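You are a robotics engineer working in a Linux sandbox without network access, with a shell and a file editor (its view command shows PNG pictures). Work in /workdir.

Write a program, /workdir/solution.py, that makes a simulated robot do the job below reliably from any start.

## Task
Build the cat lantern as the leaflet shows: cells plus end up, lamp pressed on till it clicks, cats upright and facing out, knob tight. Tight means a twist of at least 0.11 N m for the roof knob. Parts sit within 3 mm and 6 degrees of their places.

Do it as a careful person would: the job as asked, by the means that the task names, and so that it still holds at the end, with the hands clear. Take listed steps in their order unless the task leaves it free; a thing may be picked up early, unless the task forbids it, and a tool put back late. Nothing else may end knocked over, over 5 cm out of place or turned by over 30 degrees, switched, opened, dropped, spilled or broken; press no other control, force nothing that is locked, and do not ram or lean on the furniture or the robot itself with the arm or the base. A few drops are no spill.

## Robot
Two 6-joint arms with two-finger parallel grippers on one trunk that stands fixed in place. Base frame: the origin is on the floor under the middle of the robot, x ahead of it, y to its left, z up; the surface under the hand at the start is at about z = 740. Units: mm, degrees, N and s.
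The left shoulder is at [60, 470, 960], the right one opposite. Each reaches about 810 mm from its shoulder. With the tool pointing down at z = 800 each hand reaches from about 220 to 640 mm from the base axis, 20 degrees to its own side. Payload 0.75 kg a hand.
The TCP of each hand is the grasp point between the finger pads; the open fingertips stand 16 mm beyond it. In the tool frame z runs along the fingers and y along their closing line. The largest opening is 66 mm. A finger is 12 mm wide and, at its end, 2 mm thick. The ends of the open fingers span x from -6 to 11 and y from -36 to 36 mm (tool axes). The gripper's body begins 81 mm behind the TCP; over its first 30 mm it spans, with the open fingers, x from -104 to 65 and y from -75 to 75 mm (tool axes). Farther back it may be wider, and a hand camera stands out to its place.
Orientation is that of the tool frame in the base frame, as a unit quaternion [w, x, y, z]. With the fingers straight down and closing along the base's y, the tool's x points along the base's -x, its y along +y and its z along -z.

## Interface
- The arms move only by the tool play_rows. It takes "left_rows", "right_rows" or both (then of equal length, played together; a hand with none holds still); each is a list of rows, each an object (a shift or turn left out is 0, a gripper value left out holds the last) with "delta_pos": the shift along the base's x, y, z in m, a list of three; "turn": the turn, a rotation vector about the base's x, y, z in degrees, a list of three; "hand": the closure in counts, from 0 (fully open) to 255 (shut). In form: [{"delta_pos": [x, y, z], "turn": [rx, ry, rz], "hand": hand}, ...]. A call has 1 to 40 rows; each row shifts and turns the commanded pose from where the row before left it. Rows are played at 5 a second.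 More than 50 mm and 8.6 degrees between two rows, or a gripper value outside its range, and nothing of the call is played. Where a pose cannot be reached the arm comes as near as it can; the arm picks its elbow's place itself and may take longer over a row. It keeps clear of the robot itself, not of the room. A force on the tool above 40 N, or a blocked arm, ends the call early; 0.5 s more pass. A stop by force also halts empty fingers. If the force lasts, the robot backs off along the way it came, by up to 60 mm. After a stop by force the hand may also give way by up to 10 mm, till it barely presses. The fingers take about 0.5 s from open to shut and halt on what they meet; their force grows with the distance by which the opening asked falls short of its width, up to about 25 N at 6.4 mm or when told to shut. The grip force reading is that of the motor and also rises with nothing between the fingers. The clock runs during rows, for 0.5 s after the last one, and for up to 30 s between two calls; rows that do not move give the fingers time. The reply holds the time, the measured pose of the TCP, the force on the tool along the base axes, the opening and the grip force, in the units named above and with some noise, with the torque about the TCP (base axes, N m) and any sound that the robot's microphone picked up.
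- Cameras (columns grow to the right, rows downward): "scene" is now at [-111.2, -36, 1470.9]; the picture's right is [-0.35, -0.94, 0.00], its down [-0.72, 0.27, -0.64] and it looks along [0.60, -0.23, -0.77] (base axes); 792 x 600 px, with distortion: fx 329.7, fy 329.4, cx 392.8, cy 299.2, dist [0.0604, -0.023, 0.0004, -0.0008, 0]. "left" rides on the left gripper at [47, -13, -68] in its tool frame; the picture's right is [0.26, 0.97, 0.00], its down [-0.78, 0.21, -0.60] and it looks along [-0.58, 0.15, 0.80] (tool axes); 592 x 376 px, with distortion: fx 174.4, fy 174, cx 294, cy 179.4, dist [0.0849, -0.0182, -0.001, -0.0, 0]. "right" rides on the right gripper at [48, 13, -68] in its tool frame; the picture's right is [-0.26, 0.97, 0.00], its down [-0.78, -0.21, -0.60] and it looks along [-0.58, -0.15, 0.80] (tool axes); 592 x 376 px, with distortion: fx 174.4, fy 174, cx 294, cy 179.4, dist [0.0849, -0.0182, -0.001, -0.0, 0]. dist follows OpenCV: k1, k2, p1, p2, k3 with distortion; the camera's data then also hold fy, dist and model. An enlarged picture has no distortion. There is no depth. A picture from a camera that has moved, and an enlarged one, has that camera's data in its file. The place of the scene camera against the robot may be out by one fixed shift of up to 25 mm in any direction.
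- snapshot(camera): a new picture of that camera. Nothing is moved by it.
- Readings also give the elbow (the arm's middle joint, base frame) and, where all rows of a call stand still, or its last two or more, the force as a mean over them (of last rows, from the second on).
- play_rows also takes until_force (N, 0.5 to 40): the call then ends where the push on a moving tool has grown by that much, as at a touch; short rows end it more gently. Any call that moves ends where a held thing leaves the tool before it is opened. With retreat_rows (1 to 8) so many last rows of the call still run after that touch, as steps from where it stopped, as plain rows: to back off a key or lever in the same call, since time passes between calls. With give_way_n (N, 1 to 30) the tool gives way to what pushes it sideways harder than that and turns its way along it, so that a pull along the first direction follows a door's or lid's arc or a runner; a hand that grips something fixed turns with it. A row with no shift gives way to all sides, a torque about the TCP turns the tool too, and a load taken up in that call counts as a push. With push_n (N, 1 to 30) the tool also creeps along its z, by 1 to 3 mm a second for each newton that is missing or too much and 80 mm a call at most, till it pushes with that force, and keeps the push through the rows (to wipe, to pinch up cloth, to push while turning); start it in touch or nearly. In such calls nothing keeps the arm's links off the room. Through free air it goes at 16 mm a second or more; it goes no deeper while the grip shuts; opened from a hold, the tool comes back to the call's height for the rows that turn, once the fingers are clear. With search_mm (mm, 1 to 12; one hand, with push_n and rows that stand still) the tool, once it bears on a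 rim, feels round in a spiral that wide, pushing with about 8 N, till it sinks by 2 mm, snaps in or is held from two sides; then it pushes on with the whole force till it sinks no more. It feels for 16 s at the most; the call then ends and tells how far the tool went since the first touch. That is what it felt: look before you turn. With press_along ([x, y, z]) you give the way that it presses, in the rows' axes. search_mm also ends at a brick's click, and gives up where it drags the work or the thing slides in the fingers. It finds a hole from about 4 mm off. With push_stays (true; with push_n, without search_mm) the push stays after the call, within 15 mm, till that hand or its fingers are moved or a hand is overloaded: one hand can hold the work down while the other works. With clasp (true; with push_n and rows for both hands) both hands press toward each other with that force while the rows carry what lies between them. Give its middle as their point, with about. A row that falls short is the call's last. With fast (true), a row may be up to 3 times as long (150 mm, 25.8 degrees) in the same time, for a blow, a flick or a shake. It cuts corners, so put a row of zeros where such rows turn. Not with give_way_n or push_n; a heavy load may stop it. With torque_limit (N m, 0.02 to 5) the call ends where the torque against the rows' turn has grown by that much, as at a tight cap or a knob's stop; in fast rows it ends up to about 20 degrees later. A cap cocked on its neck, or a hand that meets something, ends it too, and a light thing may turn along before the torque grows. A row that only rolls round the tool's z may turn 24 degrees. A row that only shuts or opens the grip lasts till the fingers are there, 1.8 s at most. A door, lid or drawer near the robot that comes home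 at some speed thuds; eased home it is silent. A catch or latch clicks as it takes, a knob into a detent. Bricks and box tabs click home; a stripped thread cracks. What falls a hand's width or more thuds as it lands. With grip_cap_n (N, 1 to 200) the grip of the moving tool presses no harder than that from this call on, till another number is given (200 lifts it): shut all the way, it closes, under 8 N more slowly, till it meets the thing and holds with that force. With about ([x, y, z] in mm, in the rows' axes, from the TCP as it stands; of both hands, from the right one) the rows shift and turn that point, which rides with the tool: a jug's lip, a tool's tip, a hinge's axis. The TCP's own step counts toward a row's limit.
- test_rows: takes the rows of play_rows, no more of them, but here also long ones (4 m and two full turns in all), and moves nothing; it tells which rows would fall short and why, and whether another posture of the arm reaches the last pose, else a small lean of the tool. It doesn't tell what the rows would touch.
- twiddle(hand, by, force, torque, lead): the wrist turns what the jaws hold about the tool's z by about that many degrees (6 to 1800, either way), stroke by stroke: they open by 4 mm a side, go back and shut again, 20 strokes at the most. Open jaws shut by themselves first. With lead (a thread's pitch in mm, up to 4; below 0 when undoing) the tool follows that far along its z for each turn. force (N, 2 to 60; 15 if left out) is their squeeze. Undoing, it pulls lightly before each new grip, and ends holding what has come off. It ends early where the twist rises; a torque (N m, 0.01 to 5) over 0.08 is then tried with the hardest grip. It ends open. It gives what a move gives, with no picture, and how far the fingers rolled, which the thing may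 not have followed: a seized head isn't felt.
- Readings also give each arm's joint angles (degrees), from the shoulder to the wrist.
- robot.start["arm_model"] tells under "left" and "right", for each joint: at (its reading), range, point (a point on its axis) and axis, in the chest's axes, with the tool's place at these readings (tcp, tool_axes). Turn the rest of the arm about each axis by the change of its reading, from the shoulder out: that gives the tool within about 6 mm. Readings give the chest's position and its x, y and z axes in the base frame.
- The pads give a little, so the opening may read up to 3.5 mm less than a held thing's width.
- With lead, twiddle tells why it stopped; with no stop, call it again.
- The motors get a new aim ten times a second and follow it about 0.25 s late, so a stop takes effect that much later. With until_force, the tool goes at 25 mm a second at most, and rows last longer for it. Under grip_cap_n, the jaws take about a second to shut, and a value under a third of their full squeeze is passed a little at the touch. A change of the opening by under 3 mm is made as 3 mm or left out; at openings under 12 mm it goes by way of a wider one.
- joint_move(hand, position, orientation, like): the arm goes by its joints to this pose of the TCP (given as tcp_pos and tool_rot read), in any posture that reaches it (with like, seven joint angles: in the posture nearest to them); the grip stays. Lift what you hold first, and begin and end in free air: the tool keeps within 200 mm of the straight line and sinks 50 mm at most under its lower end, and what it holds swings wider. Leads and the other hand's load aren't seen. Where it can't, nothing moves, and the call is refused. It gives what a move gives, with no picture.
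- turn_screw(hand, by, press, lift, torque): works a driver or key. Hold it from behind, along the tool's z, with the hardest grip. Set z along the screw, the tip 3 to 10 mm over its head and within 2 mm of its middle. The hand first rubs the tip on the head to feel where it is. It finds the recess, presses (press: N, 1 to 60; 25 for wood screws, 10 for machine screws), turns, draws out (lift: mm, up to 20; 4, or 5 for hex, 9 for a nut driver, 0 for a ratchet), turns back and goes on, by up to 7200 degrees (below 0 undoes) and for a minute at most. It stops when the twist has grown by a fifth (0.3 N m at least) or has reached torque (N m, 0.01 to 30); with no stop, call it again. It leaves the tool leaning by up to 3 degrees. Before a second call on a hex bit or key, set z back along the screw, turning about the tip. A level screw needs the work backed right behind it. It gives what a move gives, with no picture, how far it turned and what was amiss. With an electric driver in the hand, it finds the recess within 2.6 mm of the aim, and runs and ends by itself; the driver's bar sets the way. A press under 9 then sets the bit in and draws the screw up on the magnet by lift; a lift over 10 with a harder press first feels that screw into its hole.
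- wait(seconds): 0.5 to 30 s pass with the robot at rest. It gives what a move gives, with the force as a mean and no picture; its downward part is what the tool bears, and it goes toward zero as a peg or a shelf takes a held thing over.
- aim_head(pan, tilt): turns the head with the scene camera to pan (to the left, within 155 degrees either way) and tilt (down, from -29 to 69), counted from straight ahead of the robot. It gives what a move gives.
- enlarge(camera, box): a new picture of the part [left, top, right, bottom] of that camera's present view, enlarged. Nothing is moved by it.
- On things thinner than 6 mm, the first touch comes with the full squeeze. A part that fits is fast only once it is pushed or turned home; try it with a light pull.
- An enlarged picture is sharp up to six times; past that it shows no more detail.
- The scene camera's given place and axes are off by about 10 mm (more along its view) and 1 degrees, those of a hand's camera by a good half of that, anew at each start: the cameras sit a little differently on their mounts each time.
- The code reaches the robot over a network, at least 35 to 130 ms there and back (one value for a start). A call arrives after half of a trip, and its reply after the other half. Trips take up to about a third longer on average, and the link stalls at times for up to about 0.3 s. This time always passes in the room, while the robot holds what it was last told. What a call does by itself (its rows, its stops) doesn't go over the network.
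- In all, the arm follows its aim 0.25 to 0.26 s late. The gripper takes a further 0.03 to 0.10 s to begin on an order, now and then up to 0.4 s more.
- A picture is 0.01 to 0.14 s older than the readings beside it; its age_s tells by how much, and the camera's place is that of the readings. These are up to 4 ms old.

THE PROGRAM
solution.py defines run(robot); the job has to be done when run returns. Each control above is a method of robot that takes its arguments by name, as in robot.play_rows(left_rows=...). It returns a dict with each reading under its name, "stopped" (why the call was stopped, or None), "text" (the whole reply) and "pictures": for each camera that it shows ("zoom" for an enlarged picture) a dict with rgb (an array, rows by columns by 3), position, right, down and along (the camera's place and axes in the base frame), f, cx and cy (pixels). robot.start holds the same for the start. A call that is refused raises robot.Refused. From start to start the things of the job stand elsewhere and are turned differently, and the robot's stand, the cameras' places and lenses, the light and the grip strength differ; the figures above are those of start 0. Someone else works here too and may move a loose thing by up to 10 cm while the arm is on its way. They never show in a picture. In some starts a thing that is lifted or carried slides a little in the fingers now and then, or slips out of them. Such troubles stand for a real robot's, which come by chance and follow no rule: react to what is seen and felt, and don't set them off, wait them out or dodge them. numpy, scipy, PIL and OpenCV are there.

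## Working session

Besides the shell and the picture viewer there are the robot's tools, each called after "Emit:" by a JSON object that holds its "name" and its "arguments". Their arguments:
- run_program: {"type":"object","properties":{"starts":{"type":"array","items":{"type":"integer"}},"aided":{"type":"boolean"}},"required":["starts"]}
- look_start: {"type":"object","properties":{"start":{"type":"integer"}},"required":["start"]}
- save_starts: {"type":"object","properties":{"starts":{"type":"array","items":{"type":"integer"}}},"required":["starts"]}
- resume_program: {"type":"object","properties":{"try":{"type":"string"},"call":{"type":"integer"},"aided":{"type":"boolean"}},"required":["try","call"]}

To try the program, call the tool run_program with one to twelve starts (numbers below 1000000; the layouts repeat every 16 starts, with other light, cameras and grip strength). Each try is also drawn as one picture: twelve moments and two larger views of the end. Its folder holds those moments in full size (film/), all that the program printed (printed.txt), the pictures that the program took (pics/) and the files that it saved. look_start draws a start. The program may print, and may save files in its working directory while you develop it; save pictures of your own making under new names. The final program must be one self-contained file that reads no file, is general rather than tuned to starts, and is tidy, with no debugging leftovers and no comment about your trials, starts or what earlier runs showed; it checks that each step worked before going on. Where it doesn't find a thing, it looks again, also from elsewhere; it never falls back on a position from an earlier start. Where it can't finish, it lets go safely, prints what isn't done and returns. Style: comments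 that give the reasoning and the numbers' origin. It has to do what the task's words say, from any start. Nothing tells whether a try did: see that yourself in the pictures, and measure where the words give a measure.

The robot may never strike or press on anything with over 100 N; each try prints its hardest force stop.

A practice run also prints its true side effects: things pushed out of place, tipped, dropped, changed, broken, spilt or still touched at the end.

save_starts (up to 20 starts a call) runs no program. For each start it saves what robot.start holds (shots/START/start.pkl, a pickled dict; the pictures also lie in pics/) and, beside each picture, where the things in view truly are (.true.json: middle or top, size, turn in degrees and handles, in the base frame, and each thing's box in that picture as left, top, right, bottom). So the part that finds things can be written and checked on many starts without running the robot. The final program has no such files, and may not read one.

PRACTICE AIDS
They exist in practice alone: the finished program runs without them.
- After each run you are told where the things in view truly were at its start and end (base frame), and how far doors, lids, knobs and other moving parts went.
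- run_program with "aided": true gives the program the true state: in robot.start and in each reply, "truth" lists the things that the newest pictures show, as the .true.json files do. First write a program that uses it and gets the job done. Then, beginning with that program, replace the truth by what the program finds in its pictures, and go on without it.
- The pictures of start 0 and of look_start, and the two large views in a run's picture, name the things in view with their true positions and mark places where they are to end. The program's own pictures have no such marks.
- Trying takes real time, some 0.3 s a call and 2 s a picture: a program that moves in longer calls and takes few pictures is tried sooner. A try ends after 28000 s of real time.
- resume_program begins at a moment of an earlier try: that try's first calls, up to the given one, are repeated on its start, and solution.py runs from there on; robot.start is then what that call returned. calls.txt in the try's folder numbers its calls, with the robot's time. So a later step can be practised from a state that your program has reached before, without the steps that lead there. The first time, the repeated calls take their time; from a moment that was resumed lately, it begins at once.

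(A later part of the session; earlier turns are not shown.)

View /workdir/pics/a.png

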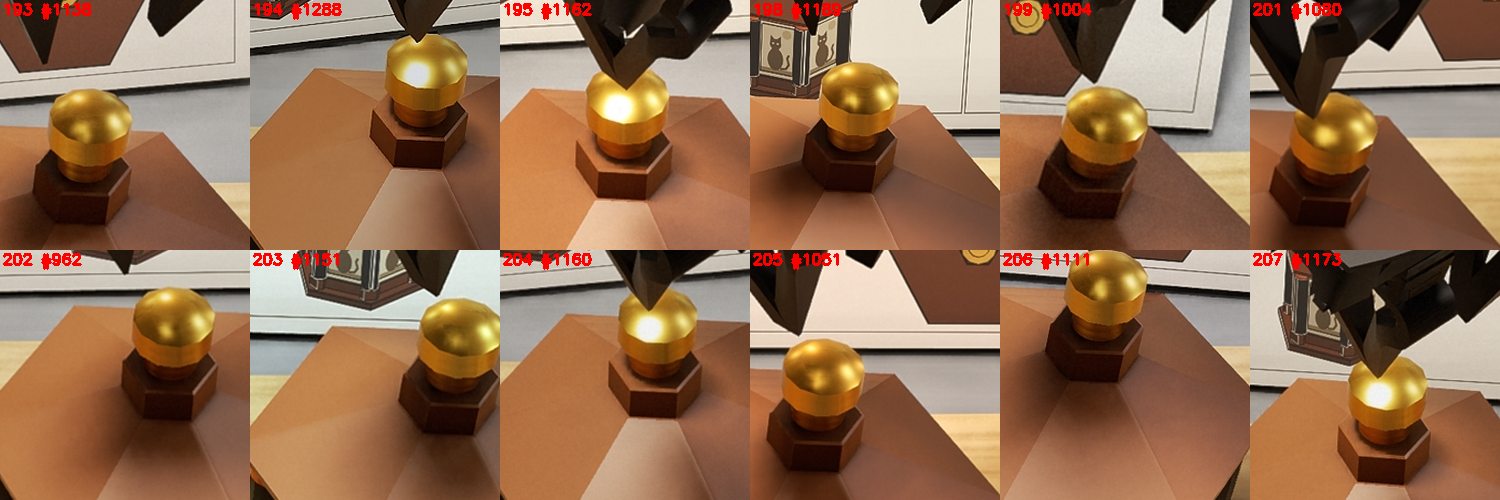

